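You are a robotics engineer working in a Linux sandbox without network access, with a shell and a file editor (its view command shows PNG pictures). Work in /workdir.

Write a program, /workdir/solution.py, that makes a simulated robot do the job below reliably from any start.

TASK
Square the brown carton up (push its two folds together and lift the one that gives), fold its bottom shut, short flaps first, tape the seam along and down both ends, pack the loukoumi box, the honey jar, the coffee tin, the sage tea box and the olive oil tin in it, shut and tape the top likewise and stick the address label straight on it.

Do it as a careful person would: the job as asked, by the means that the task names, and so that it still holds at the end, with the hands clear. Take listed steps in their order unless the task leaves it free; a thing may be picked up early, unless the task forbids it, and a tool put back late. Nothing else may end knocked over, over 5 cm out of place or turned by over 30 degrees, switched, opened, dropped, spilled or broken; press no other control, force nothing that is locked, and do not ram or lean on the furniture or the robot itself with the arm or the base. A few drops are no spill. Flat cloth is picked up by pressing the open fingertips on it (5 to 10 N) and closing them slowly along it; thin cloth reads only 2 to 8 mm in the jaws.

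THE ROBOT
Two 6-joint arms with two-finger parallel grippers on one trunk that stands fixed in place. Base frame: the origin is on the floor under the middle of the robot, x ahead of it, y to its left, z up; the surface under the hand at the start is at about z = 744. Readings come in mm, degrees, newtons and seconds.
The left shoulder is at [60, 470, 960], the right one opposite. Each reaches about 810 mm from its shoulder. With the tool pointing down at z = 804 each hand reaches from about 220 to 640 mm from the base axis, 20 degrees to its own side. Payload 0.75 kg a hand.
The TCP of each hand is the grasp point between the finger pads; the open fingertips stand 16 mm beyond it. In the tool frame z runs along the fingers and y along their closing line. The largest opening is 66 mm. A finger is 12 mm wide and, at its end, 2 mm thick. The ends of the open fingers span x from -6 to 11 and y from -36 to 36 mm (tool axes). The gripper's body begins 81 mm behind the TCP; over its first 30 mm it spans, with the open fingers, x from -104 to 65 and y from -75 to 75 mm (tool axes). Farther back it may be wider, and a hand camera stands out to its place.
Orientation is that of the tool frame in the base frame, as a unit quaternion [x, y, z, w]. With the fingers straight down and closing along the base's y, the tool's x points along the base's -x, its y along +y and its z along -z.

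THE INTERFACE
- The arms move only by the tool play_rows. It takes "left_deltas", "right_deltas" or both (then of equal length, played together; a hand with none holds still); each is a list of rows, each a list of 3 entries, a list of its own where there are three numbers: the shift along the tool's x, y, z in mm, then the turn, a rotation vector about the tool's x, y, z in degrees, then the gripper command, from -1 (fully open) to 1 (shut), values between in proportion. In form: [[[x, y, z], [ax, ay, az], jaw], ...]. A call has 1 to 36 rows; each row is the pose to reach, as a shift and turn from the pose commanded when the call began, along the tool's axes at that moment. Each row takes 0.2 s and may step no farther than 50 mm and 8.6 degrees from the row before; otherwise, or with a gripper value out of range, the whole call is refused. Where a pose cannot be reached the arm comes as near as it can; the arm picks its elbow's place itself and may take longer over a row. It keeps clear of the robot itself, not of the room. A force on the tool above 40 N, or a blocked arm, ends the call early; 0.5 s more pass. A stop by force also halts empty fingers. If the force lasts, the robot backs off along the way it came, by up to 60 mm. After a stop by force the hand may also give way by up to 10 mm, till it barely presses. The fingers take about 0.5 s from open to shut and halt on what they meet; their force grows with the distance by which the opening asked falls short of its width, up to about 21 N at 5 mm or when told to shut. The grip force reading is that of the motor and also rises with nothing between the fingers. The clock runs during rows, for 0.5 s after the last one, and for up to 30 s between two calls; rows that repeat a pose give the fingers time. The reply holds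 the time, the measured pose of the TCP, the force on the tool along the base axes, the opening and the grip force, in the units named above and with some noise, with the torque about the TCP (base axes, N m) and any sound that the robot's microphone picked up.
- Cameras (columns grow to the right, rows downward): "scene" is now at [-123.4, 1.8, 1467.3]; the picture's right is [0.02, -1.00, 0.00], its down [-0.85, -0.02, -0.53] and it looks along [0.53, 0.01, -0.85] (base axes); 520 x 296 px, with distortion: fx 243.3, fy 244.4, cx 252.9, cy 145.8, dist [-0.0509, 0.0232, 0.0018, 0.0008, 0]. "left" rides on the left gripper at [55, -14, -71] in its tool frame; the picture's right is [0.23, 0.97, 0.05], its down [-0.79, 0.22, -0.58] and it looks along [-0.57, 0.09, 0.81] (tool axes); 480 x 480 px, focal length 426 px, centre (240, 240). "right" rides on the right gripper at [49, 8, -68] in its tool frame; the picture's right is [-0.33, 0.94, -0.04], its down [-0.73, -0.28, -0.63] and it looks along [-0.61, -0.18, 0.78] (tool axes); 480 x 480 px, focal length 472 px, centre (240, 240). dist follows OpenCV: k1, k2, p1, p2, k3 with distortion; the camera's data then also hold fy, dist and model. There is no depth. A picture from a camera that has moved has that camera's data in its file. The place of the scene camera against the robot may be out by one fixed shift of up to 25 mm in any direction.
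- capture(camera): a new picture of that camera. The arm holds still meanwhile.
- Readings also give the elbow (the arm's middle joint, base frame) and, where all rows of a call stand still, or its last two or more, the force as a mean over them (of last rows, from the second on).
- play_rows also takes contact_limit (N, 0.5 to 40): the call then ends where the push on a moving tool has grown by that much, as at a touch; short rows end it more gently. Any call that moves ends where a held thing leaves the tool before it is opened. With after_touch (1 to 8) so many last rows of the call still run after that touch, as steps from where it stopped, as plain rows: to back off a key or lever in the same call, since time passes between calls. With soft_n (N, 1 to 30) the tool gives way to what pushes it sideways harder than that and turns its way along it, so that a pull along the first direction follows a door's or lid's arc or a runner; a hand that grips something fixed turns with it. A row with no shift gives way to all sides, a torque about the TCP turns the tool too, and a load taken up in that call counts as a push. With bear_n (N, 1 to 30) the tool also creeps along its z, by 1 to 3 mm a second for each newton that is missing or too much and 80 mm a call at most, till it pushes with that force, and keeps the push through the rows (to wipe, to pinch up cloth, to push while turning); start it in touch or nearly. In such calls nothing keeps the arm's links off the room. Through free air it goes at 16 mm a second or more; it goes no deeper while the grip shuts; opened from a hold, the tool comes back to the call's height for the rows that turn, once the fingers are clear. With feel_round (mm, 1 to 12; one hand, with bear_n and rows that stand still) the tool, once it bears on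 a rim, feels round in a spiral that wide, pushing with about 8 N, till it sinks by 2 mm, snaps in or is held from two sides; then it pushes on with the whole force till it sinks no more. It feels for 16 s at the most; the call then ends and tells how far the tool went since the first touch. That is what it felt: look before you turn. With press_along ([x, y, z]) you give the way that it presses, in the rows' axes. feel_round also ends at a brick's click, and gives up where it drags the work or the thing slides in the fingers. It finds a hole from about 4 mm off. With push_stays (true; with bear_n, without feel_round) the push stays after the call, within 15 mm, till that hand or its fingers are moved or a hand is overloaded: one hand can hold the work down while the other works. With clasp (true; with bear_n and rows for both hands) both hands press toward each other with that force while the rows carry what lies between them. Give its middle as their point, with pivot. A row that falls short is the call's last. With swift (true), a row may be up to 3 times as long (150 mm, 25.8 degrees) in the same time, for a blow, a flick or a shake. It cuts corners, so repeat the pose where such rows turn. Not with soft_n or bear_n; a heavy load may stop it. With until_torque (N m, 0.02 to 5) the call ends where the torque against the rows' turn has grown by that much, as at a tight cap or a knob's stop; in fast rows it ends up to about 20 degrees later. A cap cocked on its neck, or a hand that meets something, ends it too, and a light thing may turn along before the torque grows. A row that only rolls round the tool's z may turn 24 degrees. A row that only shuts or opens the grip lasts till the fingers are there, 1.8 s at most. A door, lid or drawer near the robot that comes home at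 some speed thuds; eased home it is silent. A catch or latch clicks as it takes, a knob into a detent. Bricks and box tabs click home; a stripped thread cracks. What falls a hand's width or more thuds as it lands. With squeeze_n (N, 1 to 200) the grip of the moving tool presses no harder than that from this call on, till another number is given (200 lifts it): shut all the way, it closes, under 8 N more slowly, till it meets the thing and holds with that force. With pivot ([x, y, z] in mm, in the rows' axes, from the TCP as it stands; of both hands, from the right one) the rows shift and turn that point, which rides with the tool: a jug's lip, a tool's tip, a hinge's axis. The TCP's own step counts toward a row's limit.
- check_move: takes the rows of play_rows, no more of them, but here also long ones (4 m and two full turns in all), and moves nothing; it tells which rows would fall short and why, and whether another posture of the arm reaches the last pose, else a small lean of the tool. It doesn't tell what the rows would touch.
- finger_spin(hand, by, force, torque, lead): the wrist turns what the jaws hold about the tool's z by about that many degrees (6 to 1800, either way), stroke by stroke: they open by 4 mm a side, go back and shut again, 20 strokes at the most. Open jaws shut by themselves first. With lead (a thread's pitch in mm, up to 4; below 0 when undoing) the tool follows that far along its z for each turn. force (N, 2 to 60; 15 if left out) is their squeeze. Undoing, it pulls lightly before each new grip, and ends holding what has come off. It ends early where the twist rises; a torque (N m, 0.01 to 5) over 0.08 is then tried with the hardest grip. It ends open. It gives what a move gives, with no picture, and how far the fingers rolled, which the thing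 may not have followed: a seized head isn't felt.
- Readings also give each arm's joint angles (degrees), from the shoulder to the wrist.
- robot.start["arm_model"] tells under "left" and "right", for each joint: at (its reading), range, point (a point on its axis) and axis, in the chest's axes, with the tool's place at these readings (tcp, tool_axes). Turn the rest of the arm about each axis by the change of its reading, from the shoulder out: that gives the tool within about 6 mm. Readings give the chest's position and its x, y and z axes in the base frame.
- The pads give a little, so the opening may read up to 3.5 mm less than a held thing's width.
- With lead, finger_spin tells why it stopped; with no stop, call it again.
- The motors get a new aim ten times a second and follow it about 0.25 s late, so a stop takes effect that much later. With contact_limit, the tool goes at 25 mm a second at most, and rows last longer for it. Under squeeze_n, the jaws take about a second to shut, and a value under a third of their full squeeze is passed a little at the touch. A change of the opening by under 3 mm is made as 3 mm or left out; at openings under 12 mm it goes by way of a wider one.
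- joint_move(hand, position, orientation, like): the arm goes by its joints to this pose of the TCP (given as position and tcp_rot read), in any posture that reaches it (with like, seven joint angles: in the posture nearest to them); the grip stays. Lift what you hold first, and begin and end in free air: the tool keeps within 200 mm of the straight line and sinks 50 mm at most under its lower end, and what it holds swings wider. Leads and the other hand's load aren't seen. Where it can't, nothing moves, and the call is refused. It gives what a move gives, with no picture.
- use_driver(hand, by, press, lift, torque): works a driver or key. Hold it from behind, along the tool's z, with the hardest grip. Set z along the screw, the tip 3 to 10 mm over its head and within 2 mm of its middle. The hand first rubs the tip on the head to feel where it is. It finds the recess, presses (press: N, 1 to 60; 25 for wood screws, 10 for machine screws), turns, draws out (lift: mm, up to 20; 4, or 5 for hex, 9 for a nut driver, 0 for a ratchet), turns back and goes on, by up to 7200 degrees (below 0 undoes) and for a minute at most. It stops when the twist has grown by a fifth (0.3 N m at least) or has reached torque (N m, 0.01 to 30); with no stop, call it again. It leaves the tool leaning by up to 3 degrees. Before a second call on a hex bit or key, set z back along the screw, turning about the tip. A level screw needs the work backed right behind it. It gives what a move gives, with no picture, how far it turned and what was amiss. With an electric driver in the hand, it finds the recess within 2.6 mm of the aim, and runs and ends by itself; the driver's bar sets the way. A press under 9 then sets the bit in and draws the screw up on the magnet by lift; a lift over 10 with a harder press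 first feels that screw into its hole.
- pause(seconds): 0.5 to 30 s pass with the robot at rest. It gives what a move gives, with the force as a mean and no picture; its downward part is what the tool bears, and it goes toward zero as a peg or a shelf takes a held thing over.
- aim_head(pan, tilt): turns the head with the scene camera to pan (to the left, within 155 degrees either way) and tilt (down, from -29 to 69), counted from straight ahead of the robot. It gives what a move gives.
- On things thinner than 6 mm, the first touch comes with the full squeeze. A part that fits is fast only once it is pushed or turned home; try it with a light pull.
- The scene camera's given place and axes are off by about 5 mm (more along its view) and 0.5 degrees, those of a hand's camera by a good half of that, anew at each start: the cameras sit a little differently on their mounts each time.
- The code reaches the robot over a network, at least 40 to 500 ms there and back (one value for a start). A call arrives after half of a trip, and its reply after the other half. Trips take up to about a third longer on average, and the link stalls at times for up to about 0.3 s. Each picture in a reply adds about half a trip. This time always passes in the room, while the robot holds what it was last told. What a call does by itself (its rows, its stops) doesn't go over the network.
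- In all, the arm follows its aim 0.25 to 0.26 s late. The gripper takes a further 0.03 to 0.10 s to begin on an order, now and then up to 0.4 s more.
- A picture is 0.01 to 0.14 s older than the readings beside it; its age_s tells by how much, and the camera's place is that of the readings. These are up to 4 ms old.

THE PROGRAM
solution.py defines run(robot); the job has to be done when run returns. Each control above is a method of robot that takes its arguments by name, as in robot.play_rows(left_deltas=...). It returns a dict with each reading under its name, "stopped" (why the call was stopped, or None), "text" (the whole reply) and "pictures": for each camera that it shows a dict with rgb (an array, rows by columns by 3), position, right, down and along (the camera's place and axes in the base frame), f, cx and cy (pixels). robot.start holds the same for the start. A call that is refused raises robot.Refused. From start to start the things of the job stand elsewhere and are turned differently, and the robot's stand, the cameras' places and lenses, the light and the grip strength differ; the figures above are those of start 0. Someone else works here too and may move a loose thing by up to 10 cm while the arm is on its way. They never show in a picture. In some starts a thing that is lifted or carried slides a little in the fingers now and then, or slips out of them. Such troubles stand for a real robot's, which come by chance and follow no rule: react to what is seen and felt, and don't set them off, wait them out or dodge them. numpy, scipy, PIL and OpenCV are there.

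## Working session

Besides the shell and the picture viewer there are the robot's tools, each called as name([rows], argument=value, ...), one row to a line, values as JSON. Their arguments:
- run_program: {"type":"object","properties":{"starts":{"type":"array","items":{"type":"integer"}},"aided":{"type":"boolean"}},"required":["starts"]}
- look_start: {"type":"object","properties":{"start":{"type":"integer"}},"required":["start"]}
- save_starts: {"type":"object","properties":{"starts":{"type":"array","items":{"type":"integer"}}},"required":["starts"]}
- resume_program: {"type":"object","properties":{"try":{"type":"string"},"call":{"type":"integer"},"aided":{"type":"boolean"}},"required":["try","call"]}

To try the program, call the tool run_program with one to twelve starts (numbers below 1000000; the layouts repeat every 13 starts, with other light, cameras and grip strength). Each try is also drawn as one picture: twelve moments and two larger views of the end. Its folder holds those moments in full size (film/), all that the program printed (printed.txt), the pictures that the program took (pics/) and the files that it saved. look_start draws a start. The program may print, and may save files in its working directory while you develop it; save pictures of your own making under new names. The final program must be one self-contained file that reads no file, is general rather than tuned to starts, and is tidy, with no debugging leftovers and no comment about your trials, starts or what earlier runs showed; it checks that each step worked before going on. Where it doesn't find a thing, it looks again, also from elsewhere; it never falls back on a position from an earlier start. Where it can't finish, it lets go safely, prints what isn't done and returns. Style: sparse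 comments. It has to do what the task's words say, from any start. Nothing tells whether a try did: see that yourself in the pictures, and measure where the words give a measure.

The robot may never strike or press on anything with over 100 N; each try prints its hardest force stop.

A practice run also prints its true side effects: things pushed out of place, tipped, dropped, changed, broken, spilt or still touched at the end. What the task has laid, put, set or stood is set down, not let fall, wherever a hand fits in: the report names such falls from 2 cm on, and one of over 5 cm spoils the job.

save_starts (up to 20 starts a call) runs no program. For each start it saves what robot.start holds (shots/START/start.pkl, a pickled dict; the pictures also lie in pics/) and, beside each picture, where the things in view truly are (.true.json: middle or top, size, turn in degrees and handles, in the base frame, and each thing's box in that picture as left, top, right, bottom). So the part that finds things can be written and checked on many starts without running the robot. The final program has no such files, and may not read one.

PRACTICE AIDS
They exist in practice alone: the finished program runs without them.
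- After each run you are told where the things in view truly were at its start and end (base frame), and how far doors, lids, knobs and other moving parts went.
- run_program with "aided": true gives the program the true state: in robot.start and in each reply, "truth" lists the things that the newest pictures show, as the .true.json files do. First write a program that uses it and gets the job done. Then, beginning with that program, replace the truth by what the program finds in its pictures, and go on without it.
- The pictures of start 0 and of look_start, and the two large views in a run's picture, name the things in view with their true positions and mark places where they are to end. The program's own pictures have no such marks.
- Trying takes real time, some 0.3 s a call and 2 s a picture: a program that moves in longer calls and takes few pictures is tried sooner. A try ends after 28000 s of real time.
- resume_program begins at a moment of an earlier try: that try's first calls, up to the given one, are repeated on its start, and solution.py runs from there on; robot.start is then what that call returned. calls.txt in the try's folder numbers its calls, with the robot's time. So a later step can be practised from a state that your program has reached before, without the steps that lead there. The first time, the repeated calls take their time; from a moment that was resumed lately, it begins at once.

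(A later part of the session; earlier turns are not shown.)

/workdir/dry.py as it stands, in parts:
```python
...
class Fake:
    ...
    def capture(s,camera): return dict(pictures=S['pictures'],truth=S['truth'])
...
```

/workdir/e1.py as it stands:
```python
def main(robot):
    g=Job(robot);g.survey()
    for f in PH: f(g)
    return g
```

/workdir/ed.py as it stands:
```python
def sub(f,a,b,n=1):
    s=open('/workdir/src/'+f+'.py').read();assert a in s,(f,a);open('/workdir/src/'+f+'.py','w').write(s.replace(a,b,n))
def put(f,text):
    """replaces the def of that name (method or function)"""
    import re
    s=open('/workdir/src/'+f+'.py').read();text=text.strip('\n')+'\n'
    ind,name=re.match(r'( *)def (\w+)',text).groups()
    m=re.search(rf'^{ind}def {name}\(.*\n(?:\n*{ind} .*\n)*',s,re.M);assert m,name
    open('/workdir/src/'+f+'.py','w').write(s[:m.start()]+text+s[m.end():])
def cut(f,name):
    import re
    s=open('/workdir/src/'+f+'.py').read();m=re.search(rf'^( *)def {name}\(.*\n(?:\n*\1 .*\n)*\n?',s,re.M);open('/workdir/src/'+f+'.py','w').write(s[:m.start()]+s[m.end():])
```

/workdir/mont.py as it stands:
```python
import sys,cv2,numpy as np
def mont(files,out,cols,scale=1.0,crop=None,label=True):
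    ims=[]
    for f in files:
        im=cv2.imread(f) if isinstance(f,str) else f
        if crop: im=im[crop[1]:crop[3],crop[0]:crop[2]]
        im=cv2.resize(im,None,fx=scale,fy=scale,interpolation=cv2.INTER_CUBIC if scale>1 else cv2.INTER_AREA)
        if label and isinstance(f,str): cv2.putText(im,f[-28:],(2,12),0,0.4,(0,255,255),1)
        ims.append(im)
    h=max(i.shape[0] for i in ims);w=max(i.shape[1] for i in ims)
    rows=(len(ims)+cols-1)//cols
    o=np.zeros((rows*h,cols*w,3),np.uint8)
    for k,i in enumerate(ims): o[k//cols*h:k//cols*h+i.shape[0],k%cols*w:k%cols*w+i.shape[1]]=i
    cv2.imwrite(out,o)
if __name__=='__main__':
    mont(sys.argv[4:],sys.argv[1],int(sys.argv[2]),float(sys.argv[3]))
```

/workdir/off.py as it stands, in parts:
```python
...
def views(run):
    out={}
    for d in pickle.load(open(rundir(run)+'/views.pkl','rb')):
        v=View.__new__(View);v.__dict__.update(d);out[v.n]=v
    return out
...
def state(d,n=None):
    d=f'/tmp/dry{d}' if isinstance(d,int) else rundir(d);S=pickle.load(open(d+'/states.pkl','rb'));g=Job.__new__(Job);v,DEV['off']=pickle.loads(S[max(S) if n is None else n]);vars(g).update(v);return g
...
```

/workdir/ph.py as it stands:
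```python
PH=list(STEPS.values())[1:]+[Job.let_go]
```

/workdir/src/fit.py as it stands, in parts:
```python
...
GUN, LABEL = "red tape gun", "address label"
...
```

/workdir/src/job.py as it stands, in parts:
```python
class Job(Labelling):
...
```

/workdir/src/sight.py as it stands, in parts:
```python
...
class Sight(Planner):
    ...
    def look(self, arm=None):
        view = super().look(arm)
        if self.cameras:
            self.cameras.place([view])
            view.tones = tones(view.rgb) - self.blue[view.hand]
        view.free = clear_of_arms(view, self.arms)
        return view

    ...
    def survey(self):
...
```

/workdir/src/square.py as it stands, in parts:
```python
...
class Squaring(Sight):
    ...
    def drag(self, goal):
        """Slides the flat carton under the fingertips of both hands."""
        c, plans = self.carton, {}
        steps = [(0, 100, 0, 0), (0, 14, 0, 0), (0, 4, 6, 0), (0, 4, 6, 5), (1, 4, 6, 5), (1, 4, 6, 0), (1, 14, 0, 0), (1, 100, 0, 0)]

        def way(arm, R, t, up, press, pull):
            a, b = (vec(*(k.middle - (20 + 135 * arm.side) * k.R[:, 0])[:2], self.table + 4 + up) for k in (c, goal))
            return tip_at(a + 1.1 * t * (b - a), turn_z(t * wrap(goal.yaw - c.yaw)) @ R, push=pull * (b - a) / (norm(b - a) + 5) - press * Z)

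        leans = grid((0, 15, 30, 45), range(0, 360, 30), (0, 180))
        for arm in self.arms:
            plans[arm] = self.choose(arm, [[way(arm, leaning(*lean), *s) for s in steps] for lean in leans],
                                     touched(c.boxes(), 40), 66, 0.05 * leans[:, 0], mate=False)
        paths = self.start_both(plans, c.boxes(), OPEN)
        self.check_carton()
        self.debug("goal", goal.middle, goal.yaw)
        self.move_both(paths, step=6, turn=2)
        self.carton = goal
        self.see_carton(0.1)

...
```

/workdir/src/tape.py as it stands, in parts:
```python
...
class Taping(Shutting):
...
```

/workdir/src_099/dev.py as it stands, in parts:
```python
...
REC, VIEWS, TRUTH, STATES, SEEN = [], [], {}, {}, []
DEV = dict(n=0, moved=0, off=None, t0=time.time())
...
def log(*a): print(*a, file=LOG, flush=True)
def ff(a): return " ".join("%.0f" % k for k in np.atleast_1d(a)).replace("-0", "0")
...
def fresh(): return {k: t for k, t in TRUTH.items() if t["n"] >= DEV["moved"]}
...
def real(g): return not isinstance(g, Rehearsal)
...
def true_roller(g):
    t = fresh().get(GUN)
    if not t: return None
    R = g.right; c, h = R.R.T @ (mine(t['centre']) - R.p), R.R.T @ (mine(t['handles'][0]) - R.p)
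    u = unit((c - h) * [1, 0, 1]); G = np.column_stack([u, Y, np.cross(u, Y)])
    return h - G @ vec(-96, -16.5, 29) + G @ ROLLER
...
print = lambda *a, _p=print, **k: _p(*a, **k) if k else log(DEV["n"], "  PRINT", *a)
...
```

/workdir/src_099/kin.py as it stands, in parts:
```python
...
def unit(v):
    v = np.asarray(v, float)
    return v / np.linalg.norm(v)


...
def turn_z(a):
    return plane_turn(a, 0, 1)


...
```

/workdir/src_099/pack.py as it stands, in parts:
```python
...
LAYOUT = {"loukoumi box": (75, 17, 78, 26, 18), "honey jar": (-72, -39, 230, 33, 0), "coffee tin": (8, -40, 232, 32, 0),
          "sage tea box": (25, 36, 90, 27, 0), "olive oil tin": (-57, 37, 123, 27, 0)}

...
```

```bash
cd /workdir && python3 - <<'E'
from ed import *
sub('pack','"sage tea box": (25, 36, 90, 27, 0)','"sage tea box": (12, 36, 90, 27, 0)')
sub('square','(0, 14, 0, 0), (0, 4, 6, 0), (0, 4, 6, 5), (1, 4, 6, 5), (1, 4, 6, 0), (1, 14, 0, 0)','(0, 10, 0, 0), (0, 0, 7, 0), (0, 0, 7, 5), (1, 0, 7, 5), (1, 0, 7, 0), (1, 10, 0, 0)')
sub('square','self.table + 4 + up) for k','self.table + 11.5 + up) for k')
E
grep -n "11.5" src/square.py; ./mk e1.py && (python3 dry.py 9 | tail -1 & python3 dry.py 3 | tail -1; wait); grep -A12 "pack sage" /tmp/dry*9*/log.txt | cut -c1-150 | head -30
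```

```text
20:            a, b = (vec(*(k.middle - (20 + 135 * arm.side) * k.R[:, 0])[:2], self.table + 11.5 + up) for k in (c, goal))
9 == 353 end 82s
3 == 353 end 84s
== 194 pack sage tea box 44s
== 194 bring_near  44s
   chose r 0 of 1 score -1.2 gap 151.9 tilt 0 toward -180 [ -2. -17. 112.   0.  85.  -2.]
195 r p [ 331. -481. 1039.] e [ 0.9 -0.9 -0.8] [-0.2  0.   0. ] q [  1. -17. 112.  -8.  84.  -1.] F [ 0. -0.  0.] w 62.202508829993995
   chose l 13 of 62 score -18.9 gap 26.6 tilt 12 toward -60 [64. 38. 85. -1. 45.  5.]
196 l p [418. 280. 871.] e [-0.8  0.3 -2. ] [0.1 0.3 0. ] q [ 26.  12. 112.   6.  46. -17.] F [ 0.  0. -1.] w 66.0
197 l p [418. 280. 832.] e [-0.7  0.3 -1. ] [0.1 0.2 0. ] q [ 26.  17. 115.   6.  39. -18.] F [ 0.  0. -1.] w 66.0
198 l p [418. 280. 797.] e [-0.5  0.2 -0.5] [0.  0.1 0. ] q [ 26.  22. 116.   7.  33. -19.] F [ 0.  0. -1.] w 66.0
199 l p [418. 280. 797.] e [-0.5  0.2 -0.5] [0.  0.1 0. ] q [ 26.  22. 116.   7.  33. -19.] F [ 0.  0. -1.] w 0.0
200 l p [291.  -1. 902.] e [ 0.7 -1.1  2.6] [-0.3 -0.2 -0. ] q [64. 29. 79. -1. 61.  9.] F [ 0.  0. -1.] w 0.0
201 l p [290.   0. 871.] e [-0.1  0.4 -0.3] [ 0.1  0.  -0. ] q [64. 32. 81. -1. 57.  9.] F [ 0.  0. -1.] w 0.0
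202 l p [290.   0. 796.] e [-0.1  0.3 -0.1] [ 0.  0. -0.] q [64. 38. 85. -1. 47.  9.] F [ 0.  0. -1.] w 0.0
203 l p [290.   0. 796.] e [-0.1  0.3 -0.1] [ 0.  0. -0.] q [64. 38. 85. -1. 47.  9.] F [ 0.  0. -1.] w 66.0
```

```bash
cd /workdir && ./mkf && grep -n "spy\|debug\|DEV" solution.py
```

```text
2376 solution.py
```

run_program(starts=[159,162])

```text
start 159: the program ran to its end; ended at 1720 s after 653 calls; force stops 0; side effects: none; picture: runs/102_start159/film.png
truly, at the start (base frame, mm): loukoumi box middle [358.0, 63.0, 760.0], turned 173.0 degrees; brown carton inside top [393.0, -199.0, 826.0], turned -73.0 degrees; honey jar middle [461.0, 13.0, 772.0], turned -168.0 degrees; coffee tin middle [420.0, 298.0, 779.0], turned -4.0 degrees; sage tea box middle [583.0, 60.0, 778.0], turned 40.0 degrees; olive oil tin middle [387.0, 153.0, 779.0], turned -159.0 degrees; address label middle [595.0, 176.0, 817.0], turned -103.0 degrees; notched rail middle [548.0, 676.0, 777.0], turned -29.0 degrees; brown carton left bottom flap middle [340.0, -173.0, 751.0], turned to 0.0 degrees (shut 90.0, open 0.0); brown carton front bottom flap middle [348.0, -213.0, 744.0], turned to 0.0 degrees (shut 90.0, open 0.0); brown carton left wall middle [424.0, -147.0, 751.0], turned to 2.0 degrees (shut 90.0, open 0.0); notched rail middle [566.0, 710.0, 777.0], turned -29.0 degrees; wind shield middle [585.0, 743.0, 792.0], turned -29.0 degrees; slotted rack middle [566.0, 710.0, 753.0], turned -29.0 degrees; brown carton back bottom flap middle [396.0, -365.0, 753.0], turned to 0.0 degrees (shut 90.0, open 0.0); brown carton back wall middle [483.0, -338.0, 753.0], turned to 178.0 degrees (shut 90.0, open 0.0)
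truly, at the end (base frame, mm): address label middle [355.0, -169.0, 847.0], turned 177.0 degrees; red tape gun middle [436.0, -553.0, 771.0], turned 41.0 degrees; brown carton right wall middle [388.0, -293.0, 794.0], turned to 89.7 degrees (shut 90.0, open 0.0); brown carton back top flap middle [354.0, -169.0, 845.0], turned to 90.2 degrees (shut 90.0, open 0.0); brown carton front top flap middle [436.0, -173.0, 845.0], turned to 90.2 degrees (shut 90.0, open 0.0); brown carton back wall middle [313.0, -167.0, 794.0], turned to 90.3 degrees (shut 90.0, open 0.0); notched rail middle [548.0, 676.0, 777.0], turned -29.0 degrees; notched rail middle [566.0, 710.0, 777.0], turned -29.0 degrees; slotted rack middle [566.0, 710.0, 753.0], turned -29.0 degrees; brown carton left top flap middle [399.0, -90.0, 841.0], turned to 89.9 degrees (shut 90.0, open 0.0); wind shield middle [585.0, 743.0, 792.0], turned -29.0 degrees
truly, parts that move: brown carton left bottom flap turns from 90 (shut) to 0 (open) degrees: 0 at the start, 0 to 120.8 on the way, 89.7 at the end; brown carton front bottom flap turns from 90 (shut) to 0 (open) degrees: 0 at the start, -3.9 to 90.3 on the way, 90 at the end; brown carton left wall turns from 90 (shut) to 0 (open) degrees: 2 at the start, 2 to 97.5 on the way, 89.7 at the end; brown carton back bottom flap turns from 90 (shut) to 0 (open) degrees: 0 at the start, -11 to 90.3 on the way, 90 at the end; brown carton back wall turns from 90 (shut) to 0 (open) degrees: 178 at the start, 82.5 to 178 on the way, 90.3 at the end; brown carton left top flap turns from 90 (shut) to 0 (open) degrees: 0 at the start, 0 to 99.5 on the way, 89.9 at the end; brown carton front top flap turns from 90 (shut) to 0 (open) degrees: 0 at the start,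 -0.5 to 90.3 on the way, 90.2 at the end; brown carton back top flap turns from 90 (shut) to 0 (open) degrees: 0 at the start, -3.2 to 90.3 on the way, 90.2 at the end
Once more, as the arm was stopped in row 6 (right hand): the held thing left the tool.

start 162: the program ran to its end; ended at 872 s after 320 calls; force stops 1, the hardest at 40 N; side effects: none; picture: runs/102_start162/film.png
truly, at the start (base frame, mm): brown carton middle [312.0, -180.0, 733.0], turned -110.0 degrees; loukoumi box middle [293.0, 139.0, 747.0], turned 126.0 degrees; brown carton inside top [270.0, -165.0, 815.0], turned -110.0 degrees; honey jar middle [382.0, 77.0, 762.0], turned 154.0 degrees; coffee tin middle [436.0, 216.0, 765.0], turned 58.0 degrees; sage tea box middle [415.0, 337.0, 764.0], turned 27.0 degrees; olive oil tin middle [314.0, 350.0, 765.0], turned -105.0 degrees; address label middle [579.0, 48.0, 806.0], turned -64.0 degrees; brown carton left bottom flap middle [244.0, -113.0, 740.0], turned to 0.0 degrees (shut 90.0, open 0.0); brown carton left wall middle [326.0, -142.0, 740.0], turned to 2.0 degrees (shut 90.0, open 0.0); brown carton front bottom flap middle [226.0, -149.0, 733.0], turned to 0.0 degrees (shut 90.0, open 0.0); brown carton left top flap middle [408.0, -172.0, 740.0], turned to 0.0 degrees (shut 90.0, open 0.0); brown carton front top flap middle [398.0, -211.0, 733.0], turned to 0.0 degrees (shut 90.0, open 0.0); brown carton back bottom flap middle [172.0, -299.0, 742.0], turned to 0.0 degrees (shut 90.0, open 0.0); brown carton back wall middle [258.0, -330.0, 742.0], turned to 178.0 degrees (shut 90.0, open 0.0); brown carton back top flap middle [344.0, -361.0, 742.0], turned to 0.0 degrees (shut 90.0, open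 0.0)
truly, at the end (base frame, mm): brown carton middle [297.0, -141.0, 863.0], turned -93.0 degrees; loukoumi box middle [293.0, 139.0, 747.0], turned 126.0 degrees; brown carton inside top [379.0, -145.0, 907.0], turned -93.0 degrees; honey jar middle [382.0, 77.0, 762.0], turned 154.0 degrees; coffee tin middle [436.0, 216.0, 765.0], turned 58.0 degrees; sage tea box middle [415.0, 337.0, 764.0], turned 27.0 degrees; olive oil tin middle [314.0, 350.0, 765.0], turned -105.0 degrees; address label middle [579.0, 48.0, 806.0], turned -64.0 degrees; brown carton front bottom flap middle [338.0, -143.0, 913.0], turned to 90.3 degrees (shut 90.0, open 0.0); red tape gun middle [174.0, -653.0, 759.0], turned -156.0 degrees; brown carton back bottom flap middle [420.0, -148.0, 913.0], turned to 90.3 degrees (shut 90.0, open 0.0); notched rail middle [497.0, 717.0, 764.0], turned -10.0 degrees; notched rail middle [519.0, 749.0, 764.0], turned -10.0 degrees; brown carton front top flap middle [298.0, -141.0, 771.0], turned to 1.4 degrees (shut 90.0, open 0.0); brown carton left bottom flap middle [383.0, -64.0, 909.0], turned to 90.0 degrees (shut 90.0, open 0.0); slotted rack middle [519.0, 749.0, 741.0], turned -10.0 degrees
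truly, parts that move: brown carton left bottom flap turns from 90 (shut) to 0 (open) degrees: 0 at the start, 0 to 117 on the way, 90 at the end; brown carton left wall turns from 90 (shut) to 0 (open) degrees: 2 at the start, 2 to 106.1 on the way, 89.8 at the end; brown carton front bottom flap turns from 90 (shut) to 0 (open) degrees: 0 at the start, -3.7 to 90.3 on the way, 90.3 at the end; brown carton left top flap turns from 90 (shut) to 0 (open) degrees: 0 at the start, 0 to 0 on the way, 0 at the end; brown carton front top flap turns from 90 (shut) to 0 (open) degrees: 0 at the start, 0 to 1.9 on the way, 1.4 at the end; brown carton back bottom flap turns from 90 (shut) to 0 (open) degrees: 0 at the start, -12.3 to 90.3 on the way, 90.3 at the end; brown carton back wall turns from 90 (shut) to 0 (open) degrees: 178 at the start, 73.9 to 178 on the way, 90.2 at the end; brown carton back top flap turns from 90 (shut) to 0 (open) degrees: 0 at the start, 0 to 1 on the way, 0.1 at the end
Once more, as the arm was stopped in row 6 (right hand): the force on the tool passed its limit at 40 N (the readings are from after the stop).
Once more, as the red tape gun has moved.
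Once more, as the red tape gun has moved.
Once more, as the red tape gun is not to be seen.
Once more, as the red tape gun has moved.
Stopped, as the red tape gun has moved. Not done: shutting and taping its bottom, taping the bottom's other end, packing, shutting and taping its top, taping the top's other end, sticking the label on straight.
```

```bash
cd /workdir && ls runs/102_start162; grep -n -i "stop" runs/102_start162/calls.txt | head; sed -n 60,135p runs/102_start162/calls.txt | cut -c1-110 | tr '\n' '|'
```

```text
calls.txt
film
film.png
pics
printed.txt
solution.py
60 173.2 s joint_move|61 174.5 s joint_move|62 208.4 s play_rows|63 210.9 s play_rows|64 211.2 s capture|65 219.8 s play_rows|66 225.2 s play_rows|67 225.6 s capture|68 226.3 s capture|69 226.9 s capture|70 232.0 s play_rows|71 235.5 s play_rows|72 235.8 s capture|73 238.5 s play_rows|74 240.3 s play_rows|75 241.4 s play_rows|76 242.5 s play_rows|77 243.7 s play_rows|78 244.7 s play_rows|79 245.8 s play_rows|80 250.1 s play_rows|81 258.4 s play_rows|82 258.9 s capture|83 259.5 s capture|84 266.2 s play_rows|85 270.7 s play_rows|86 271.1 s capture|87 271.6 s capture|88 272.2 s capture|89 279.2 s play_rows|90 287.0 s play_rows|91 292.6 s play_rows|92 293.0 s capture|93 293.6 s capture|94 294.1 s capture|95 303.7 s play_rows|96 310.4 s play_rows|97 310.8 s capture|98 314.9 s play_rows|99 317.0 s play_rows|100 323.2 s play_rows|101 325.3 s play_rows|102 325.7 s capture|103 326.2 s capture|104 330.3 s play_rows|105 335.1 s play_rows|106 337.2 s play_rows|107 338.8 s play_rows|108 339.3 s capture|109 339.9 s capture|110 340.6 s capture|111 347.3 s play_rows|112 348.6 s play_rows|113 348.9 s capture|114 351.2 s play_rows|115 356.5 s play_rows|116 364.7 s play_rows|117 366.7 s play_rows|118 369.9 s play_rows|119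 371.9 s play_rows|120 374.2 s play_rows|121 377.0 s play_rows|122 377.4 s capture|123 378.0 s capture|124 378.5 s capture|125 382.2 s play_rows|126 382.8 s capture|127 385.0 s play_rows|128 387.6 s play_rows|129 395.7 s play_rows|130 397.8 s play_rows|131 401.0 s play_rows|132 401.3 s capture|133 401.9 s capture|134 402.4 s capture|135 406.7 s play_rows|
```

View /workdir/runs/102_start162/film.png

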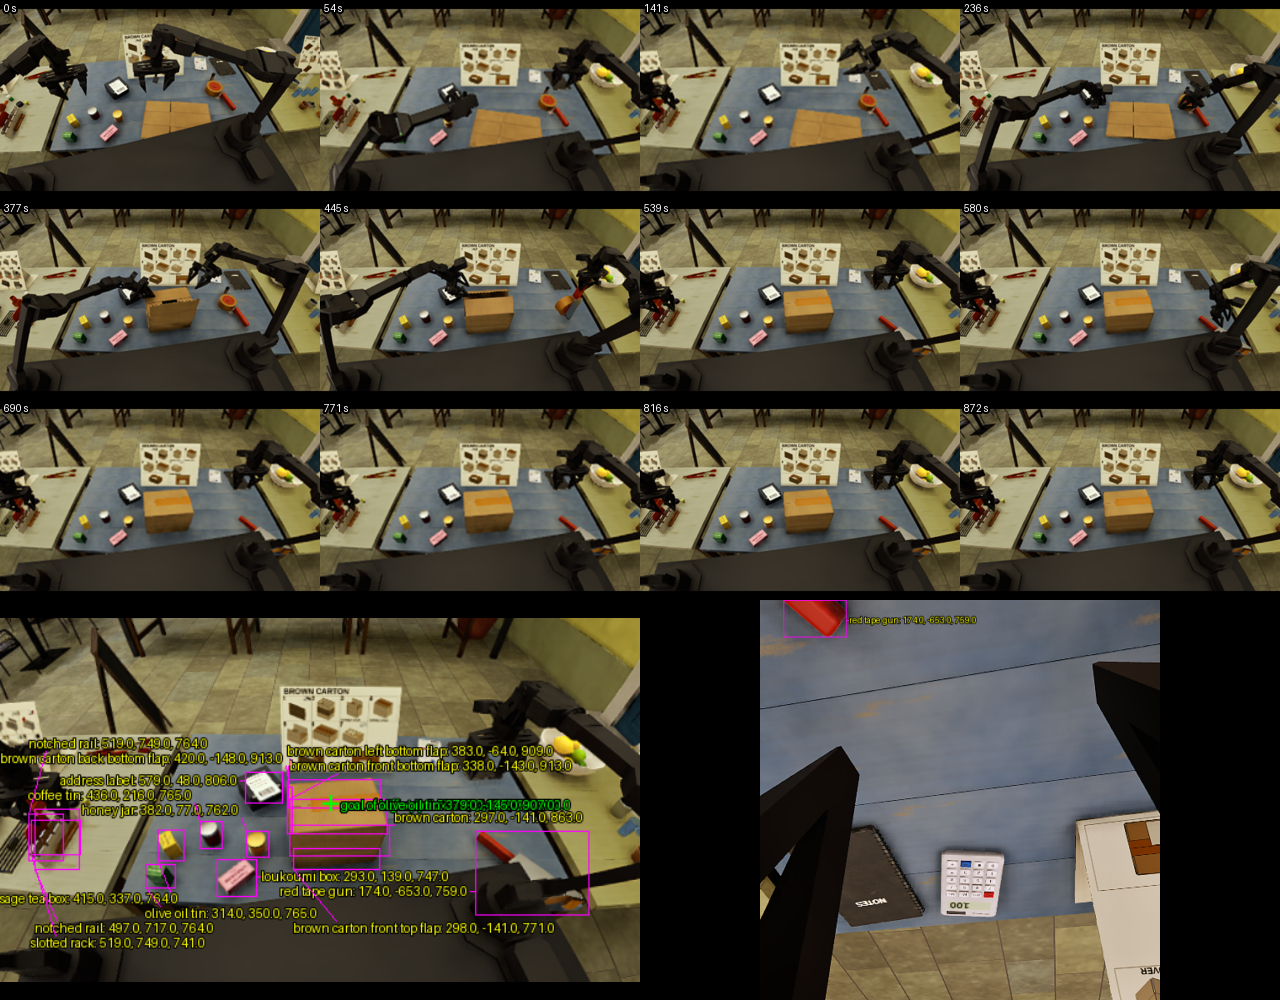

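```bash
cd /workdir && sed -n 136,190p runs/102_start162/calls.txt | cut -c1-110 | sed 's/ s play_rows/p/;s/ s capture/c/' | tr '\n' '|'; ls runs/102_start162/pics | grep png | sed -n 45,80p | tr '\n' ' '; cat pick.py
```

```text
136 410.4p|137 410.8c|138 418.2p|139 418.5c|140 419.1c|141 419.8c|142 425.3p|143 425.7c|144 426.3c|145 428.2p|146 430.0p|147 432.5p|148 437.4p|149 440.3p|150 440.8c|151 441.3c|152 444.7p|153 445.1c|154 449.0p|155 449.4c|156 449.9c|157 457.2p|158 457.7c|159 458.3c|160 460.6p|161 462.1p|162 463.2p|163 464.4p|164 466.5p|165 471.3p|166 479.4p|167 481.7p|168 483.3p|169 484.4p|170 485.7p|171 486.9p|172 488.2p|173 496.4p|174 498.9p|175 501.4p|176 508.3p|177 510.2p|178 511.4 s joint_move|179 512.9p|180 514.0 s joint_move|181 519.9p|182 525.3p|183 526.8p|184 528.6p|185 529.0c|186 534.2p|187 538.2p|188 538.6c|189 541.1p|190 541.5c|135_scene.png 136_left.png 137_right.png 140_scene.png 150_scene.png 151_left.png 152_right.png 154_scene.png 160_scene.png 161_left.png 162_right.png 165_scene.png 167_scene.png 168_left.png 169_scene.png 171_scene.png 172_right.png 178_scene.png 179_right.png 181_scene.png 183_scene.png 184_left.png 186_scene.png 187_right.png 215_scene.png 218_scene.png 220_right.png 222_right.png 226_left.png 228_right.png 232_scene.png 233_scene.png 236_scene.png 243_left.png 245_right.png 249_scene.png #!/usr/bin/env python3
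"""pick.py RUN cols scale n1 n2 ... : chosen pictures"""
import sys,cv2,numpy as np,pickle,os
from mont import mont
from sheet import rundir
V=pickle.load(open(rundir(sys.argv[1])+'/views.pkl','rb'));ims=[]
for n in map(int,sys.argv[4:]):
    v=V[n] if n<0 else min(V,key=lambda v:abs(v['n']-n));im=v['rgb'][:,:,::-1];c=v['hand'] or 'scene'
    if v['hand']: im=np.rot90(im,int(np.round(np.degrees(np.arctan2(v['R'][2,0],-v['R'][2,1]))/90))).copy()
    else:
        q=(np.array([400,-150,850])-v['p'])@v['R'];u=q[:2]/q[2]*v['focal']+v['centre'];w=int(v['focal'][0]*float(os.environ.get('Z',0.75)))
        im=cv2.resize(cv2.getRectSubPix(im.copy(),(w,w),tuple(u)),(480,480),interpolation=cv2.INTER_CUBIC)
    im=(255*(im/255.)**0.75).astype(np.uint8);cv2.putText(im,str(v['n'])+c[0],(3,26),0,1,(0,255,255),2);ims.append(im)
mont(ims,'/workdir/v/a.png',int(sys.argv[2]),float(sys.argv[3]))
```

```bash
cd /workdir && sed -n 228,250p src/fit.py; cat > e4.py <<'E'
_pgb = Taping.put_gun_back
def gunspy(g):
    g.look(); t = fresh().get(GUN)
    if t:
        r = true_roller(g); w = g.right.p + g.right.R @ r; u = unit(w - g.right.p); d = turn_z(g.things[GUN].yaw)
        log("   gun", DEV["n"], "in tool", ff(r), "ang %.0f" % np.degrees(np.arctan2(r[0], r[2])), "lean %.0f" % np.degrees(np.arctan2(u @ d[:, 0], -u[2])), "roller h %.0f" % (w[2] - g.table), "tcp h %.0f" % (g.right.p[2] - g.table), "F", ff(g.right.force))
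def pgb(g):
    global spy
    if not real(g): return _pgb(g)
    STATES[DEV["n"]] = state(g); log("== %d put_gun_back" % DEV["n"])
    old, spy = spy, gunspy; DEV["slow"] = 3; gunspy(g)
    try: _pgb(g)
    finally: DEV["slow"] = 0; spy = old
Taping.put_gun_back = pgb
def main(robot):
    g=Job(robot);g.survey()
    for f in PH[:2]: f(g)
    return g
E
./mk e4.py
```

```text
         "coffee tin": ((55, 55, 72), "red", "maroon", "steel", "white", "glare"), "sage tea box": ((62, 42, 70), "yellow"),
         "olive oil tin": ((52, 34, 72), "green")}
GUN, LABEL = "red tape gun", "address label"
# In the gun's own axes: toward the nose, toward the roll's side and up, from the table under its middle.
HANDLE, ROLLER = vec(-92, -16.5, 29), vec(138, -52, 29)
GUN_PLATE = vec(*[(*at, z) for at in ((-37, -35), (-37, 22), (62, 20), (147, -47), (142, -60)) for z in (0, 4)])
GUN_BLOCKS = [((35, 5), (112, 120, 58)), ((115, -40), (80, 55, 58)), ((-88, -16.5), (134, 26, 34))]
GUN_BALLS = [(138, -52, 15, 14), (138, -52, 43, 14), (35, 8.5, 29, 56), (95, -30, 29, 30), (-40, -16.5, 29, 18)]
USUAL_HANG = (-5, 2, 4, 0)
FRINGE = 1.7    # by which things are larger than their paint


def gun_parts(p, R):
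    return [corners(p + R @ vec(35, 8.5, 29), R, (108, 108, 48), 24), corners(p + R @ vec(-90, -16.5, 29), R, (125, 20, 27))]


def hanging(across, along, swing, droop=0):
    """The gun's origin and axes in those of the tool that holds it."""
    R = expm(vec(droop, swing, 0)) @ np.column_stack([Z, Y, -X])
    return vec(across, 0, along) - R @ HANDLE, R


def thing_model(thing, slack=0.001):
```

run_program(starts=[162,168], aided=true)

```text
start 162: the program ran to its end; ended at 563 s after 234 calls; force stops 0; side effects: none; picture: runs/103_start162/film.png
truly, at the start (base frame, mm): brown carton middle [312.0, -180.0, 733.0], turned -110.0 degrees; loukoumi box middle [293.0, 139.0, 747.0], turned 126.0 degrees; brown carton inside top [270.0, -165.0, 815.0], turned -110.0 degrees; honey jar middle [382.0, 77.0, 762.0], turned 154.0 degrees; coffee tin middle [436.0, 216.0, 765.0], turned 58.0 degrees; sage tea box middle [415.0, 337.0, 764.0], turned 27.0 degrees; olive oil tin middle [314.0, 350.0, 765.0], turned -105.0 degrees; address label middle [579.0, 48.0, 806.0], turned -64.0 degrees; brown carton left bottom flap middle [244.0, -113.0, 740.0], turned to 0.0 degrees (shut 90.0, open 0.0); brown carton left wall middle [326.0, -142.0, 740.0], turned to 2.0 degrees (shut 90.0, open 0.0); brown carton front bottom flap middle [226.0, -149.0, 733.0], turned to 0.0 degrees (shut 90.0, open 0.0); brown carton left top flap middle [408.0, -172.0, 740.0], turned to 0.0 degrees (shut 90.0, open 0.0); brown carton front top flap middle [398.0, -211.0, 733.0], turned to 0.0 degrees (shut 90.0, open 0.0); brown carton back bottom flap middle [172.0, -299.0, 742.0], turned to 0.0 degrees (shut 90.0, open 0.0); brown carton back wall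 middle [258.0, -330.0, 742.0], turned to 178.0 degrees (shut 90.0, open 0.0); brown carton back top flap middle [344.0, -361.0, 742.0], turned to 0.0 degrees (shut 90.0, open 0.0)
truly, at the end (base frame, mm): brown carton middle [298.0, -143.0, 863.0], turned -92.0 degrees; loukoumi box middle [293.0, 139.0, 747.0], turned 126.0 degrees; brown carton inside top [380.0, -146.0, 907.0], turned -92.0 degrees; honey jar middle [382.0, 77.0, 762.0], turned 154.0 degrees; coffee tin middle [436.0, 216.0, 765.0], turned 58.0 degrees; sage tea box middle [415.0, 337.0, 764.0], turned 27.0 degrees; olive oil tin middle [314.0, 350.0, 765.0], turned -105.0 degrees; address label middle [579.0, 48.0, 806.0], turned -64.0 degrees; brown carton left bottom flap middle [383.0, -66.0, 909.0], turned to 90.0 degrees (shut 90.0, open 0.0); brown carton right bottom flap middle [376.0, -228.0, 909.0], turned to 90.0 degrees (shut 90.0, open 0.0); brown carton right wall middle [375.0, -268.0, 863.0], turned to 89.7 degrees (shut 90.0, open 0.0); brown carton back bottom flap middle [421.0, -149.0, 913.0], turned to 90.3 degrees (shut 90.0, open 0.0); brown carton front bottom flap middle [338.0, -145.0, 913.0], turned to 90.3 degrees (shut 90.0, open 0.0); brown carton back wall middle [461.0, -150.0, 863.0], turned to 90.3 degrees (shut 90.0, open 0.0); brown carton right top flap middle [374.0, -268.0, 775.0], turned to 0.2 degrees (shut 90.0, open 0.0); brown carton back top flap middle [461.0, -150.0, 771.0], turned to 0.5 degrees (shut 90.0, open 0.0)
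truly, parts that move: brown carton left bottom flap turns from 90 (shut) to 0 (open) degrees: 0 at the start, 0 to 113.7 on the way, 90 at the end; brown carton left wall turns from 90 (shut) to 0 (open) degrees: 2 at the start, 2 to 100.8 on the way, 89.7 at the end; brown carton front bottom flap turns from 90 (shut) to 0 (open) degrees: 0 at the start, -3.9 to 90.3 on the way, 90.3 at the end; brown carton left top flap turns from 90 (shut) to 0 (open) degrees: 0 at the start, 0 to 0 on the way, 0 at the end; brown carton front top flap turns from 90 (shut) to 0 (open) degrees: 0 at the start, -0.5 to 6.2 on the way, 0.9 at the end; brown carton back bottom flap turns from 90 (shut) to 0 (open) degrees: 0 at the start, -11.9 to 90.3 on the way, 90.3 at the end; brown carton back wall turns from 90 (shut) to 0 (open) degrees: 178 at the start, 79.2 to 178 on the way, 90.3 at the end; brown carton back top flap turns from 90 (shut) to 0 (open) degrees: 0 at the start, -0.4 to 1 on the way, 0.5 at the end

start 168: the program ran to its end; ended at 448 s after 222 calls; force stops 0; side effects: none; picture: runs/103_start168/film.png
truly, at the start (base frame, mm): brown carton middle [449.0, -65.0, 738.0], turned -79.0 degrees; loukoumi box middle [324.0, 170.0, 754.0], turned -137.0 degrees; brown carton inside top [405.0, -74.0, 820.0], turned -79.0 degrees; honey jar middle [502.0, 300.0, 768.0], turned -70.0 degrees; coffee tin middle [301.0, 334.0, 771.0], turned -174.0 degrees; sage tea box middle [430.0, 264.0, 772.0], turned -172.0 degrees; olive oil tin middle [426.0, 141.0, 771.0], turned 178.0 degrees; address label middle [566.0, 154.0, 812.0], turned -87.0 degrees; label feeder middle [592.0, 155.0, 774.0], turned -87.0 degrees; brown carton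 left bottom flap middle [355.0, -43.0, 745.0], turned to 0.0 degrees (shut 90.0, open 0.0); brown carton front bottom flap middle [359.0, -83.0, 738.0], turned to 0.0 degrees (shut 90.0, open 0.0); brown carton left wall middle [441.0, -26.0, 745.0], turned to 2.0 degrees (shut 90.0, open 0.0); brown carton back bottom flap middle [391.0, -240.0, 748.0], turned to 0.0 degrees (shut 90.0, open 0.0); brown carton left top flap middle [527.0, -9.0, 745.0], turned to 0.0 degrees (shut 90.0, open 0.0); brown carton back wall middle [480.0, -222.0, 748.0], turned to 178.0 degrees (shut 90.0, open 0.0); brown carton front top flap middle [538.0, -47.0, 738.0], turned to 0.0 degrees (shut 90.0, open 0.0)
truly, at the end (base frame, mm): brown carton middle [394.0, -159.0, 868.0], turned -87.0 degrees; loukoumi box middle [324.0, 170.0, 754.0], turned -137.0 degrees; brown carton inside top [475.0, -154.0, 913.0], turned -87.0 degrees; honey jar middle [502.0, 300.0, 768.0], turned -70.0 degrees; coffee tin middle [301.0, 334.0, 771.0], turned -174.0 degrees; sage tea box middle [430.0, 264.0, 772.0], turned -172.0 degrees; olive oil tin middle [426.0, 141.0, 771.0], turned 178.0 degrees; address label middle [566.0, 154.0, 812.0], turned -87.0 degrees; brown carton left bottom flap middle [470.0, -77.0, 915.0], turned to 90.0 degrees (shut 90.0, open 0.0); brown carton left wall middle [469.0, -36.0, 868.0], turned to 87.6 degrees (shut 90.0, open 0.0); brown carton front bottom flap middle [434.0, -156.0, 918.0], turned to 90.3 degrees (shut 90.0, open 0.0); brown carton right bottom flap middle [481.0, -239.0, 915.0], turned to 90.0 degrees (shut 90.0, open 0.0); brown carton back bottom flap middle [517.0, -159.0, 918.0], turned to 90.3 degrees (shut 90.0, open 0.0); brown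 carton right wall middle [482.0, -279.0, 868.0], turned to 87.6 degrees (shut 90.0, open 0.0); brown carton back wall middle [557.0, -157.0, 868.0], turned to 92.4 degrees (shut 90.0, open 0.0); brown carton left top flap middle [469.0, -36.0, 781.0], turned to 0.0 degrees (shut 90.0, open 0.0)
truly, parts that move: brown carton left bottom flap turns from 90 (shut) to 0 (open) degrees: 0 at the start, 0 to 117.1 on the way, 90 at the end; brown carton front bottom flap turns from 90 (shut) to 0 (open) degrees: 0 at the start, -3.5 to 90.3 on the way, 90.3 at the end; brown carton left wall turns from 90 (shut) to 0 (open) degrees: 2 at the start, 2 to 99 on the way, 87.6 at the end; brown carton back bottom flap turns from 90 (shut) to 0 (open) degrees: 0 at the start, -2.9 to 90.3 on the way, 90.3 at the end; brown carton left top flap turns from 90 (shut) to 0 (open) degrees: 0 at the start, 0 to 0 on the way, 0 at the end; brown carton back wall turns from 90 (shut) to 0 (open) degrees: 178 at the start, 81 to 178 on the way, 92.4 at the end; brown carton front top flap turns from 90 (shut) to 0 (open) degrees: 0 at the start, 0 to 5.2 on the way, 0.7 at the end; brown carton back top flap turns from 90 (shut) to 0 (open) degrees: 0 at the start, -1.1 to 1.8 on the way, 1.8 at the end
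```

```bash
cd /workdir && for s in 162 168; do grep -E "  gun |  G |TROUBLE|put_gun|T [0-9]+ red|FAIL" runs/103_start$s/log.txt | cut -c1-120; grep -A3 "T [0-9]* red" runs/103_start$s/log.txt | grep chose | head -1| cut -c1-100; done
```

```text
   T 150 red tape gun 416 -582 763 0.89/109 None
   G 160 11 -36 232 0.71/141 true 9 -37 234
   G 168 11 -36 232 0.59/167 true 9 -36 232
== 186 put_gun_back
   gun 187 in tool 7 -37 234 ang 2 lean 3 roller h 148 tcp h 384 F -8 0 -11
   gun 189 in tool 8 -37 234 ang 2 lean 2 roller h 128 tcp h 365 F 10 1 0
   gun 191 in tool 9 -36 234 ang 2 lean 1 roller h 110 tcp h 347 F 11 -1 0
   gun 193 in tool 8 -37 235 ang 2 lean -0 roller h 93 tcp h 331 F 6 0 1
   gun 195 in tool 6 -37 235 ang 2 lean -0 roller h 74 tcp h 312 F 1 1 1
   gun 197 in tool 5 -36 235 ang 1 lean -1 roller h 56 tcp h 292 F 1 0 0
   gun 199 in tool 6 -36 235 ang 2 lean 2 roller h 38 tcp h 273 F 9 -3 -2
   gun 201 in tool 10 -36 236 ang 2 lean 14 roller h 26 tcp h 256 F 8 -5 -2
   gun 203 in tool 12 -36 236 ang 3 lean 25 roller h 26 tcp h 240 F 6 -5 -3
   gun 205 in tool 21 -36 236 ang 5 lean 33 roller h 21 tcp h 219 F 0 0 2
   gun 207 in tool 23 -35 236 ang 6 lean 40 roller h 23 tcp h 206 F 0 0 2
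   gun 209 in tool -11 -35 236 ang -3 lean 47 roller h 25 tcp h 185 F -2 -2 6
   gun 211 in tool -50 -35 230 ang -12 lean 55 roller h 27 tcp h 161 F -1 -2 4
   gun 213 in tool -81 -35 219 ang -20 lean 62 roller h 29 tcp h 138 F -2 -3 4
   gun 215 in tool -107 -34 207 ang -27 lean 68 roller h 29 tcp h 116 F -1 -2 4
   gun 217 in tool -135 -34 189 ang -36 lean 75 roller h 30 tcp h 92 F 0 -2 4
   gun 219 in tool -156 -35 170 ang -43 lean 80 roller h 29 tcp h 68 F -7 3 3
   gun 221 in tool -175 -35 148 ang -50 lean 86 roller h 28 tcp h 45 F -5 5 2
   gun 223 in tool -181 -34 139 ang -52 lean 88 roller h 30 tcp h 37 F -5 2 4
   gun 225 in tool -180 -37 139 ang -52 lean 88 roller h 29 tcp h 37 F -3 2 5
   gun 227 in tool -140 -40 198 ang -35 lean 70 roller h 29 tcp h 110 F 0 1 -6
   gun 229 in tool -128 -39 217 ang -31 lean 65 roller h 29 tcp h 134 F -1 2 -6
   T 230 red tape gun 416 -582 763 0.85/105 err -1 2 1 tilt 0
   chose r 3 of 75 score -5.2 gap 28.2 tilt 0 toward 5 [-26. -10. 110.   0.  79. -32.]
   T 138 red tape gun 582 -538 766 0.82/91 None
   G 149 22 -36 230 0.67/163 true 16 -33 228
   G 157 16 -36 231 0.84/205 true 19 -32 232
== 175 put_gun_back
   gun 176 in tool 14 -32 231 ang 3 lean 6 roller h 153 tcp h 385 F -13 1 -11
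   gun 178 in tool 15 -32 230 ang 4 lean 3 roller h 134 tcp h 366 F -14 2 -12
   gun 180 in tool 14 -32 230 ang 3 lean 1 roller h 116 tcp h 348 F -14 3 -11
   gun 182 in tool 13 -32 229 ang 3 lean -0 roller h 98 tcp h 330 F -13 4 -10
   gun 184 in tool 13 -32 229 ang 3 lean -2 roller h 80 tcp h 311 F -14 4 -10
   gun 186 in tool 14 -32 229 ang 3 lean -3 roller h 64 tcp h 293 F -15 6 -8
   gun 188 in tool 12 -33 227 ang 3 lean 1 roller h 45 tcp h 273 F 21 -8 1
   gun 190 in tool 12 -33 229 ang 3 lean 13 roller h 33 tcp h 256 F 18 -9 -2
   gun 192 in tool 17 -33 229 ang 4 lean 24 roller h 31 tcp h 240 F 16 -9 -4
   gun 194 in tool 17 -34 231 ang 4 lean 34 roller h 29 tcp h 221 F 1 0 0
   gun 196 in tool 29 -34 229 ang 7 lean 38 roller h 25 tcp h 207 F 2 -1 1
   gun 198 in tool -3 -33 230 ang -1 lean 44 roller h 24 tcp h 189 F 0 -2 5
   gun 200 in tool -48 -34 224 ang -12 lean 53 roller h 26 tcp h 165 F 1 -2 4
   gun 202 in tool -85 -34 213 ang -22 lean 60 roller h 26 tcp h 141 F 1 -2 4
   gun 204 in tool -116 -34 196 ang -31 lean 66 roller h 27 tcp h 118 F 0 -2 3
   gun 206 in tool -150 -34 171 ang -41 lean 73 roller h 28 tcp h 93 F -4 0 2
   gun 208 in tool -174 -35 144 ang -50 lean 79 roller h 28 tcp h 69 F -6 2 1
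   gun 210 in tool -192 -35 117 ang -59 lean 85 roller h 28 tcp h 48 F -10 4 2
   gun 212 in tool -196 -35 108 ang -61 lean 87 roller h 27 tcp h 40 F -10 4 2
   gun 214 in tool -194 -36 103 ang -62 lean 87 roller h 29 tcp h 39 F -2 1 4
   gun 216 in tool -165 -38 168 ang -45 lean 70 roller h 28 tcp h 110 F 1 0 -5
   gun 218 in tool -155 -37 190 ang -39 lean 64 roller h 28 tcp h 135 F 2 -1 -7
   T 219 red tape gun 582 -538 766 0.82/106 err 0 4 0 tilt 0
   chose r 6 of 75 score -3.6 gap 40.5 tilt 0 toward 53 [-17.  32.  52.   0.  96. -70.]
```

```bash
cd /workdir && python3 - <<'E'
import cv2,pickle,numpy as np
from mont import mont
V=pickle.load(open('runs/103_start162/views.pkl','rb'))
a=[cv2.imread(f'runs/102_start162/pics/{n}_right.png') for n in (179,187)]
a+=[v['rgb'][:,:,::-1] for v in V if v['n'] in (160,168)]
mont([(255*(i/255.)**.75).astype(np.uint8) for i in a],'v/a.png',4,0.6)
E
```

```text
(no output)
```

View /workdir/v/a.png

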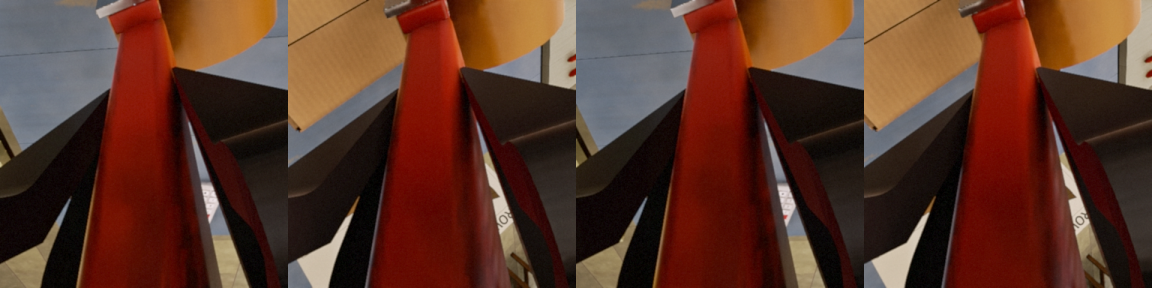

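```bash
cd /workdir && cat > solution.py <<'E'
import numpy as np
from scipy.spatial.transform import Rotation
def run(robot):
    s=robot.start;p=np.array(s['right_position']);R=Rotation.from_quat(s['right_tcp_rot']).as_matrix()
    print('tcp',p,R[:,2].round(2),s['right_grip_width'],s['right_gripper_force'])
    for c in ('scene','right'):
        for t in robot.capture(camera=c)['truth']:
            if 'gun' in t['name']: print(c,(R.T@(np.array(t['centre'])-p)).round(),(R.T@(np.array(t['handles'][0])-p)).round(),t['foot_top_z'])
E
```

```text
(no output)
```

resume_program(try="runs/102_start162", call=176, aided=true)

```text
start 162: the program ran to its end; ended at 510 s after 2 calls; force stops 0; side effects: parcel gun is still touched; picture: runs/104_start162/film.png
truly, at the start (base frame, mm): brown carton middle [312.0, -180.0, 733.0], turned -110.0 degrees; loukoumi box middle [293.0, 139.0, 747.0], turned 126.0 degrees; brown carton inside top [270.0, -165.0, 815.0], turned -110.0 degrees; honey jar middle [382.0, 77.0, 762.0], turned 154.0 degrees; coffee tin middle [436.0, 216.0, 765.0], turned 58.0 degrees; sage tea box middle [415.0, 337.0, 764.0], turned 27.0 degrees; olive oil tin middle [314.0, 350.0, 765.0], turned -105.0 degrees; address label middle [579.0, 48.0, 806.0], turned -64.0 degrees; brown carton left bottom flap middle [244.0, -113.0, 740.0], turned to 0.0 degrees (shut 90.0, open 0.0); brown carton left wall middle [326.0, -142.0, 740.0], turned to 2.0 degrees (shut 90.0, open 0.0); brown carton front bottom flap middle [226.0, -149.0, 733.0], turned to 0.0 degrees (shut 90.0, open 0.0); brown carton left top flap middle [408.0, -172.0, 740.0], turned to 0.0 degrees (shut 90.0, open 0.0); brown carton front top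 flap middle [398.0, -211.0, 733.0], turned to 0.0 degrees (shut 90.0, open 0.0); brown carton back bottom flap middle [172.0, -299.0, 742.0], turned to 0.0 degrees (shut 90.0, open 0.0); brown carton back wall middle [258.0, -330.0, 742.0], turned to 178.0 degrees (shut 90.0, open 0.0); brown carton back top flap middle [344.0, -361.0, 742.0], turned to 0.0 degrees (shut 90.0, open 0.0)
truly, at the end (base frame, mm): brown carton middle [297.0, -141.0, 863.0], turned -93.0 degrees; loukoumi box middle [293.0, 139.0, 747.0], turned 126.0 degrees; brown carton inside top [379.0, -145.0, 907.0], turned -93.0 degrees; honey jar middle [382.0, 77.0, 762.0], turned 154.0 degrees; coffee tin middle [436.0, 216.0, 765.0], turned 58.0 degrees; sage tea box middle [415.0, 337.0, 764.0], turned 27.0 degrees; olive oil tin middle [314.0, 350.0, 765.0], turned -105.0 degrees; address label middle [579.0, 48.0, 806.0], turned -64.0 degrees; brown carton left bottom flap middle [383.0, -64.0, 909.0], turned to 90.0 degrees (shut 90.0, open 0.0); red tape gun middle [347.0, -680.0, 824.0], turned -59.0 degrees; brown carton back bottom flap middle [420.0, -148.0, 913.0], turned to 90.3 degrees (shut 90.0, open 0.0); brown carton front bottom flap middle [338.0, -143.0, 913.0], turned to 90.3 degrees (shut 90.0, open 0.0); brown carton front top flap middle [298.0, -141.0, 771.0], turned to 1.4 degrees (shut 90.0, open 0.0); label feeder middle [602.0, 59.0, 769.0], turned -64.0 degrees; notebook middle [667.0, -780.0, 737.0], turned -94.0 degrees
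truly, parts that move: brown carton left bottom flap turns from 90 (shut) to 0 (open) degrees: 0 at the start, 0 to 117 on the way, 90 at the end; brown carton left wall turns from 90 (shut) to 0 (open) degrees: 2 at the start, 2 to 106.1 on the way, 89.8 at the end; brown carton front bottom flap turns from 90 (shut) to 0 (open) degrees: 0 at the start, -3.7 to 90.3 on the way, 90.3 at the end; brown carton left top flap turns from 90 (shut) to 0 (open) degrees: 0 at the start, 0 to 0 on the way, 0 at the end; brown carton front top flap turns from 90 (shut) to 0 (open) degrees: 0 at the start, -1.6 to 6.5 on the way, 1.4 at the end; brown carton back bottom flap turns from 90 (shut) to 0 (open) degrees: 0 at the start, -12.3 to 90.3 on the way, 90.3 at the end; brown carton back wall turns from 90 (shut) to 0 (open) degrees: 178 at the start, 73.9 to 178 on the way, 90.2 at the end; brown carton back top flap turns from 90 (shut) to 0 (open) degrees: 0 at the start, -0.9 to 7 on the way, 0.1 at the end
tcp [ 331.7 -595.1  941.6] [ 0.69  0.1  -0.72] 33.2 33.5
scene [ 95. -70.  86.] [ 41. -39.  13.] [665.0, 983.0]
right [ 95. -70.  86.] [ 42. -39.  14.] [665.0, 983.0]
```

resume_program(try="runs/102_start162", call=175, aided=true)

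```text
start 162: the program ran to its end; ended at 503 s after 2 calls; force stops 0; side effects: parcel gun is still touched; picture: runs/105_start162/film.png
truly, at the start (base frame, mm): brown carton middle [312.0, -180.0, 733.0], turned -110.0 degrees; loukoumi box middle [293.0, 139.0, 747.0], turned 126.0 degrees; brown carton inside top [270.0, -165.0, 815.0], turned -110.0 degrees; honey jar middle [382.0, 77.0, 762.0], turned 154.0 degrees; coffee tin middle [436.0, 216.0, 765.0], turned 58.0 degrees; sage tea box middle [415.0, 337.0, 764.0], turned 27.0 degrees; olive oil tin middle [314.0, 350.0, 765.0], turned -105.0 degrees; address label middle [579.0, 48.0, 806.0], turned -64.0 degrees; brown carton left bottom flap middle [244.0, -113.0, 740.0], turned to 0.0 degrees (shut 90.0, open 0.0); brown carton left wall middle [326.0, -142.0, 740.0], turned to 2.0 degrees (shut 90.0, open 0.0); brown carton front bottom flap middle [226.0, -149.0, 733.0], turned to 0.0 degrees (shut 90.0, open 0.0); brown carton left top flap middle [408.0, -172.0, 740.0], turned to 0.0 degrees (shut 90.0, open 0.0); brown carton front top flap middle [398.0, -211.0, 733.0], turned to 0.0 degrees (shut 90.0, open 0.0); brown carton back bottom flap middle [172.0, -299.0, 742.0], turned to 0.0 degrees (shut 90.0, open 0.0); brown carton back wall middle [258.0, -330.0, 742.0], turned to 178.0 degrees (shut 90.0, open 0.0); brown carton back top flap middle [344.0, -361.0, 742.0], turned to 0.0 degrees (shut 90.0, open 0.0)
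truly, at the end (base frame, mm): brown carton middle [297.0, -141.0, 863.0], turned -93.0 degrees; loukoumi box middle [293.0, 139.0, 747.0], turned 126.0 degrees; brown carton inside top [379.0, -145.0, 907.0], turned -93.0 degrees; honey jar middle [382.0, 77.0, 762.0], turned 154.0 degrees; coffee tin middle [436.0, 216.0, 765.0], turned 58.0 degrees; sage tea box middle [415.0, 337.0, 764.0], turned 27.0 degrees; olive oil tin middle [314.0, 350.0, 765.0], turned -105.0 degrees; address label middle [579.0, 48.0, 806.0], turned -64.0 degrees; red tape gun middle [369.0, -369.0, 1028.0], turned 86.0 degrees; brown carton left bottom flap middle [383.0, -64.0, 909.0], turned to 90.0 degrees (shut 90.0, open 0.0); brown carton back bottom flap middle [420.0, -148.0, 913.0], turned to 90.3 degrees (shut 90.0, open 0.0); brown carton front bottom flap middle [338.0, -143.0, 913.0], turned to 90.3 degrees (shut 90.0, open 0.0); brown carton front top flap middle [298.0, -141.0, 771.0], turned to 1.4 degrees (shut 90.0, open 0.0); label feeder middle [602.0, 59.0, 769.0], turned -64.0 degrees
truly, parts that move: brown carton left bottom flap turns from 90 (shut) to 0 (open) degrees: 0 at the start, 0 to 117 on the way, 90 at the end; brown carton left wall turns from 90 (shut) to 0 (open) degrees: 2 at the start, 2 to 106.1 on the way, 89.8 at the end; brown carton front bottom flap turns from 90 (shut) to 0 (open) degrees: 0 at the start, -3.7 to 90.3 on the way, 90.3 at the end; brown carton left top flap turns from 90 (shut) to 0 (open) degrees: 0 at the start, 0 to 0 on the way, 0 at the end; brown carton front top flap turns from 90 (shut) to 0 (open) degrees: 0 at the start, -1.6 to 6.5 on the way, 1.4 at the end; brown carton back bottom flap turns from 90 (shut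) to 0 (open) degrees: 0 at the start, -12.3 to 90.3 on the way, 90.3 at the end; brown carton back wall turns from 90 (shut) to 0 (open) degrees: 178 at the start, 73.9 to 178 on the way, 90.2 at the end; brown carton back top flap turns from 90 (shut) to 0 (open) degrees: 0 at the start, -0.9 to 7 on the way, 0.1 at the end
tcp [ 361.2 -411.8 1111.5] [ 0.02  0.18 -0.98] 21.9 33.5
scene [-5. 27. 90.] [-5.  5. -2.] [864.0, 1192.0]
right [-5. 27. 90.] [-5.  5. -2.] [864.0, 1192.0]
```

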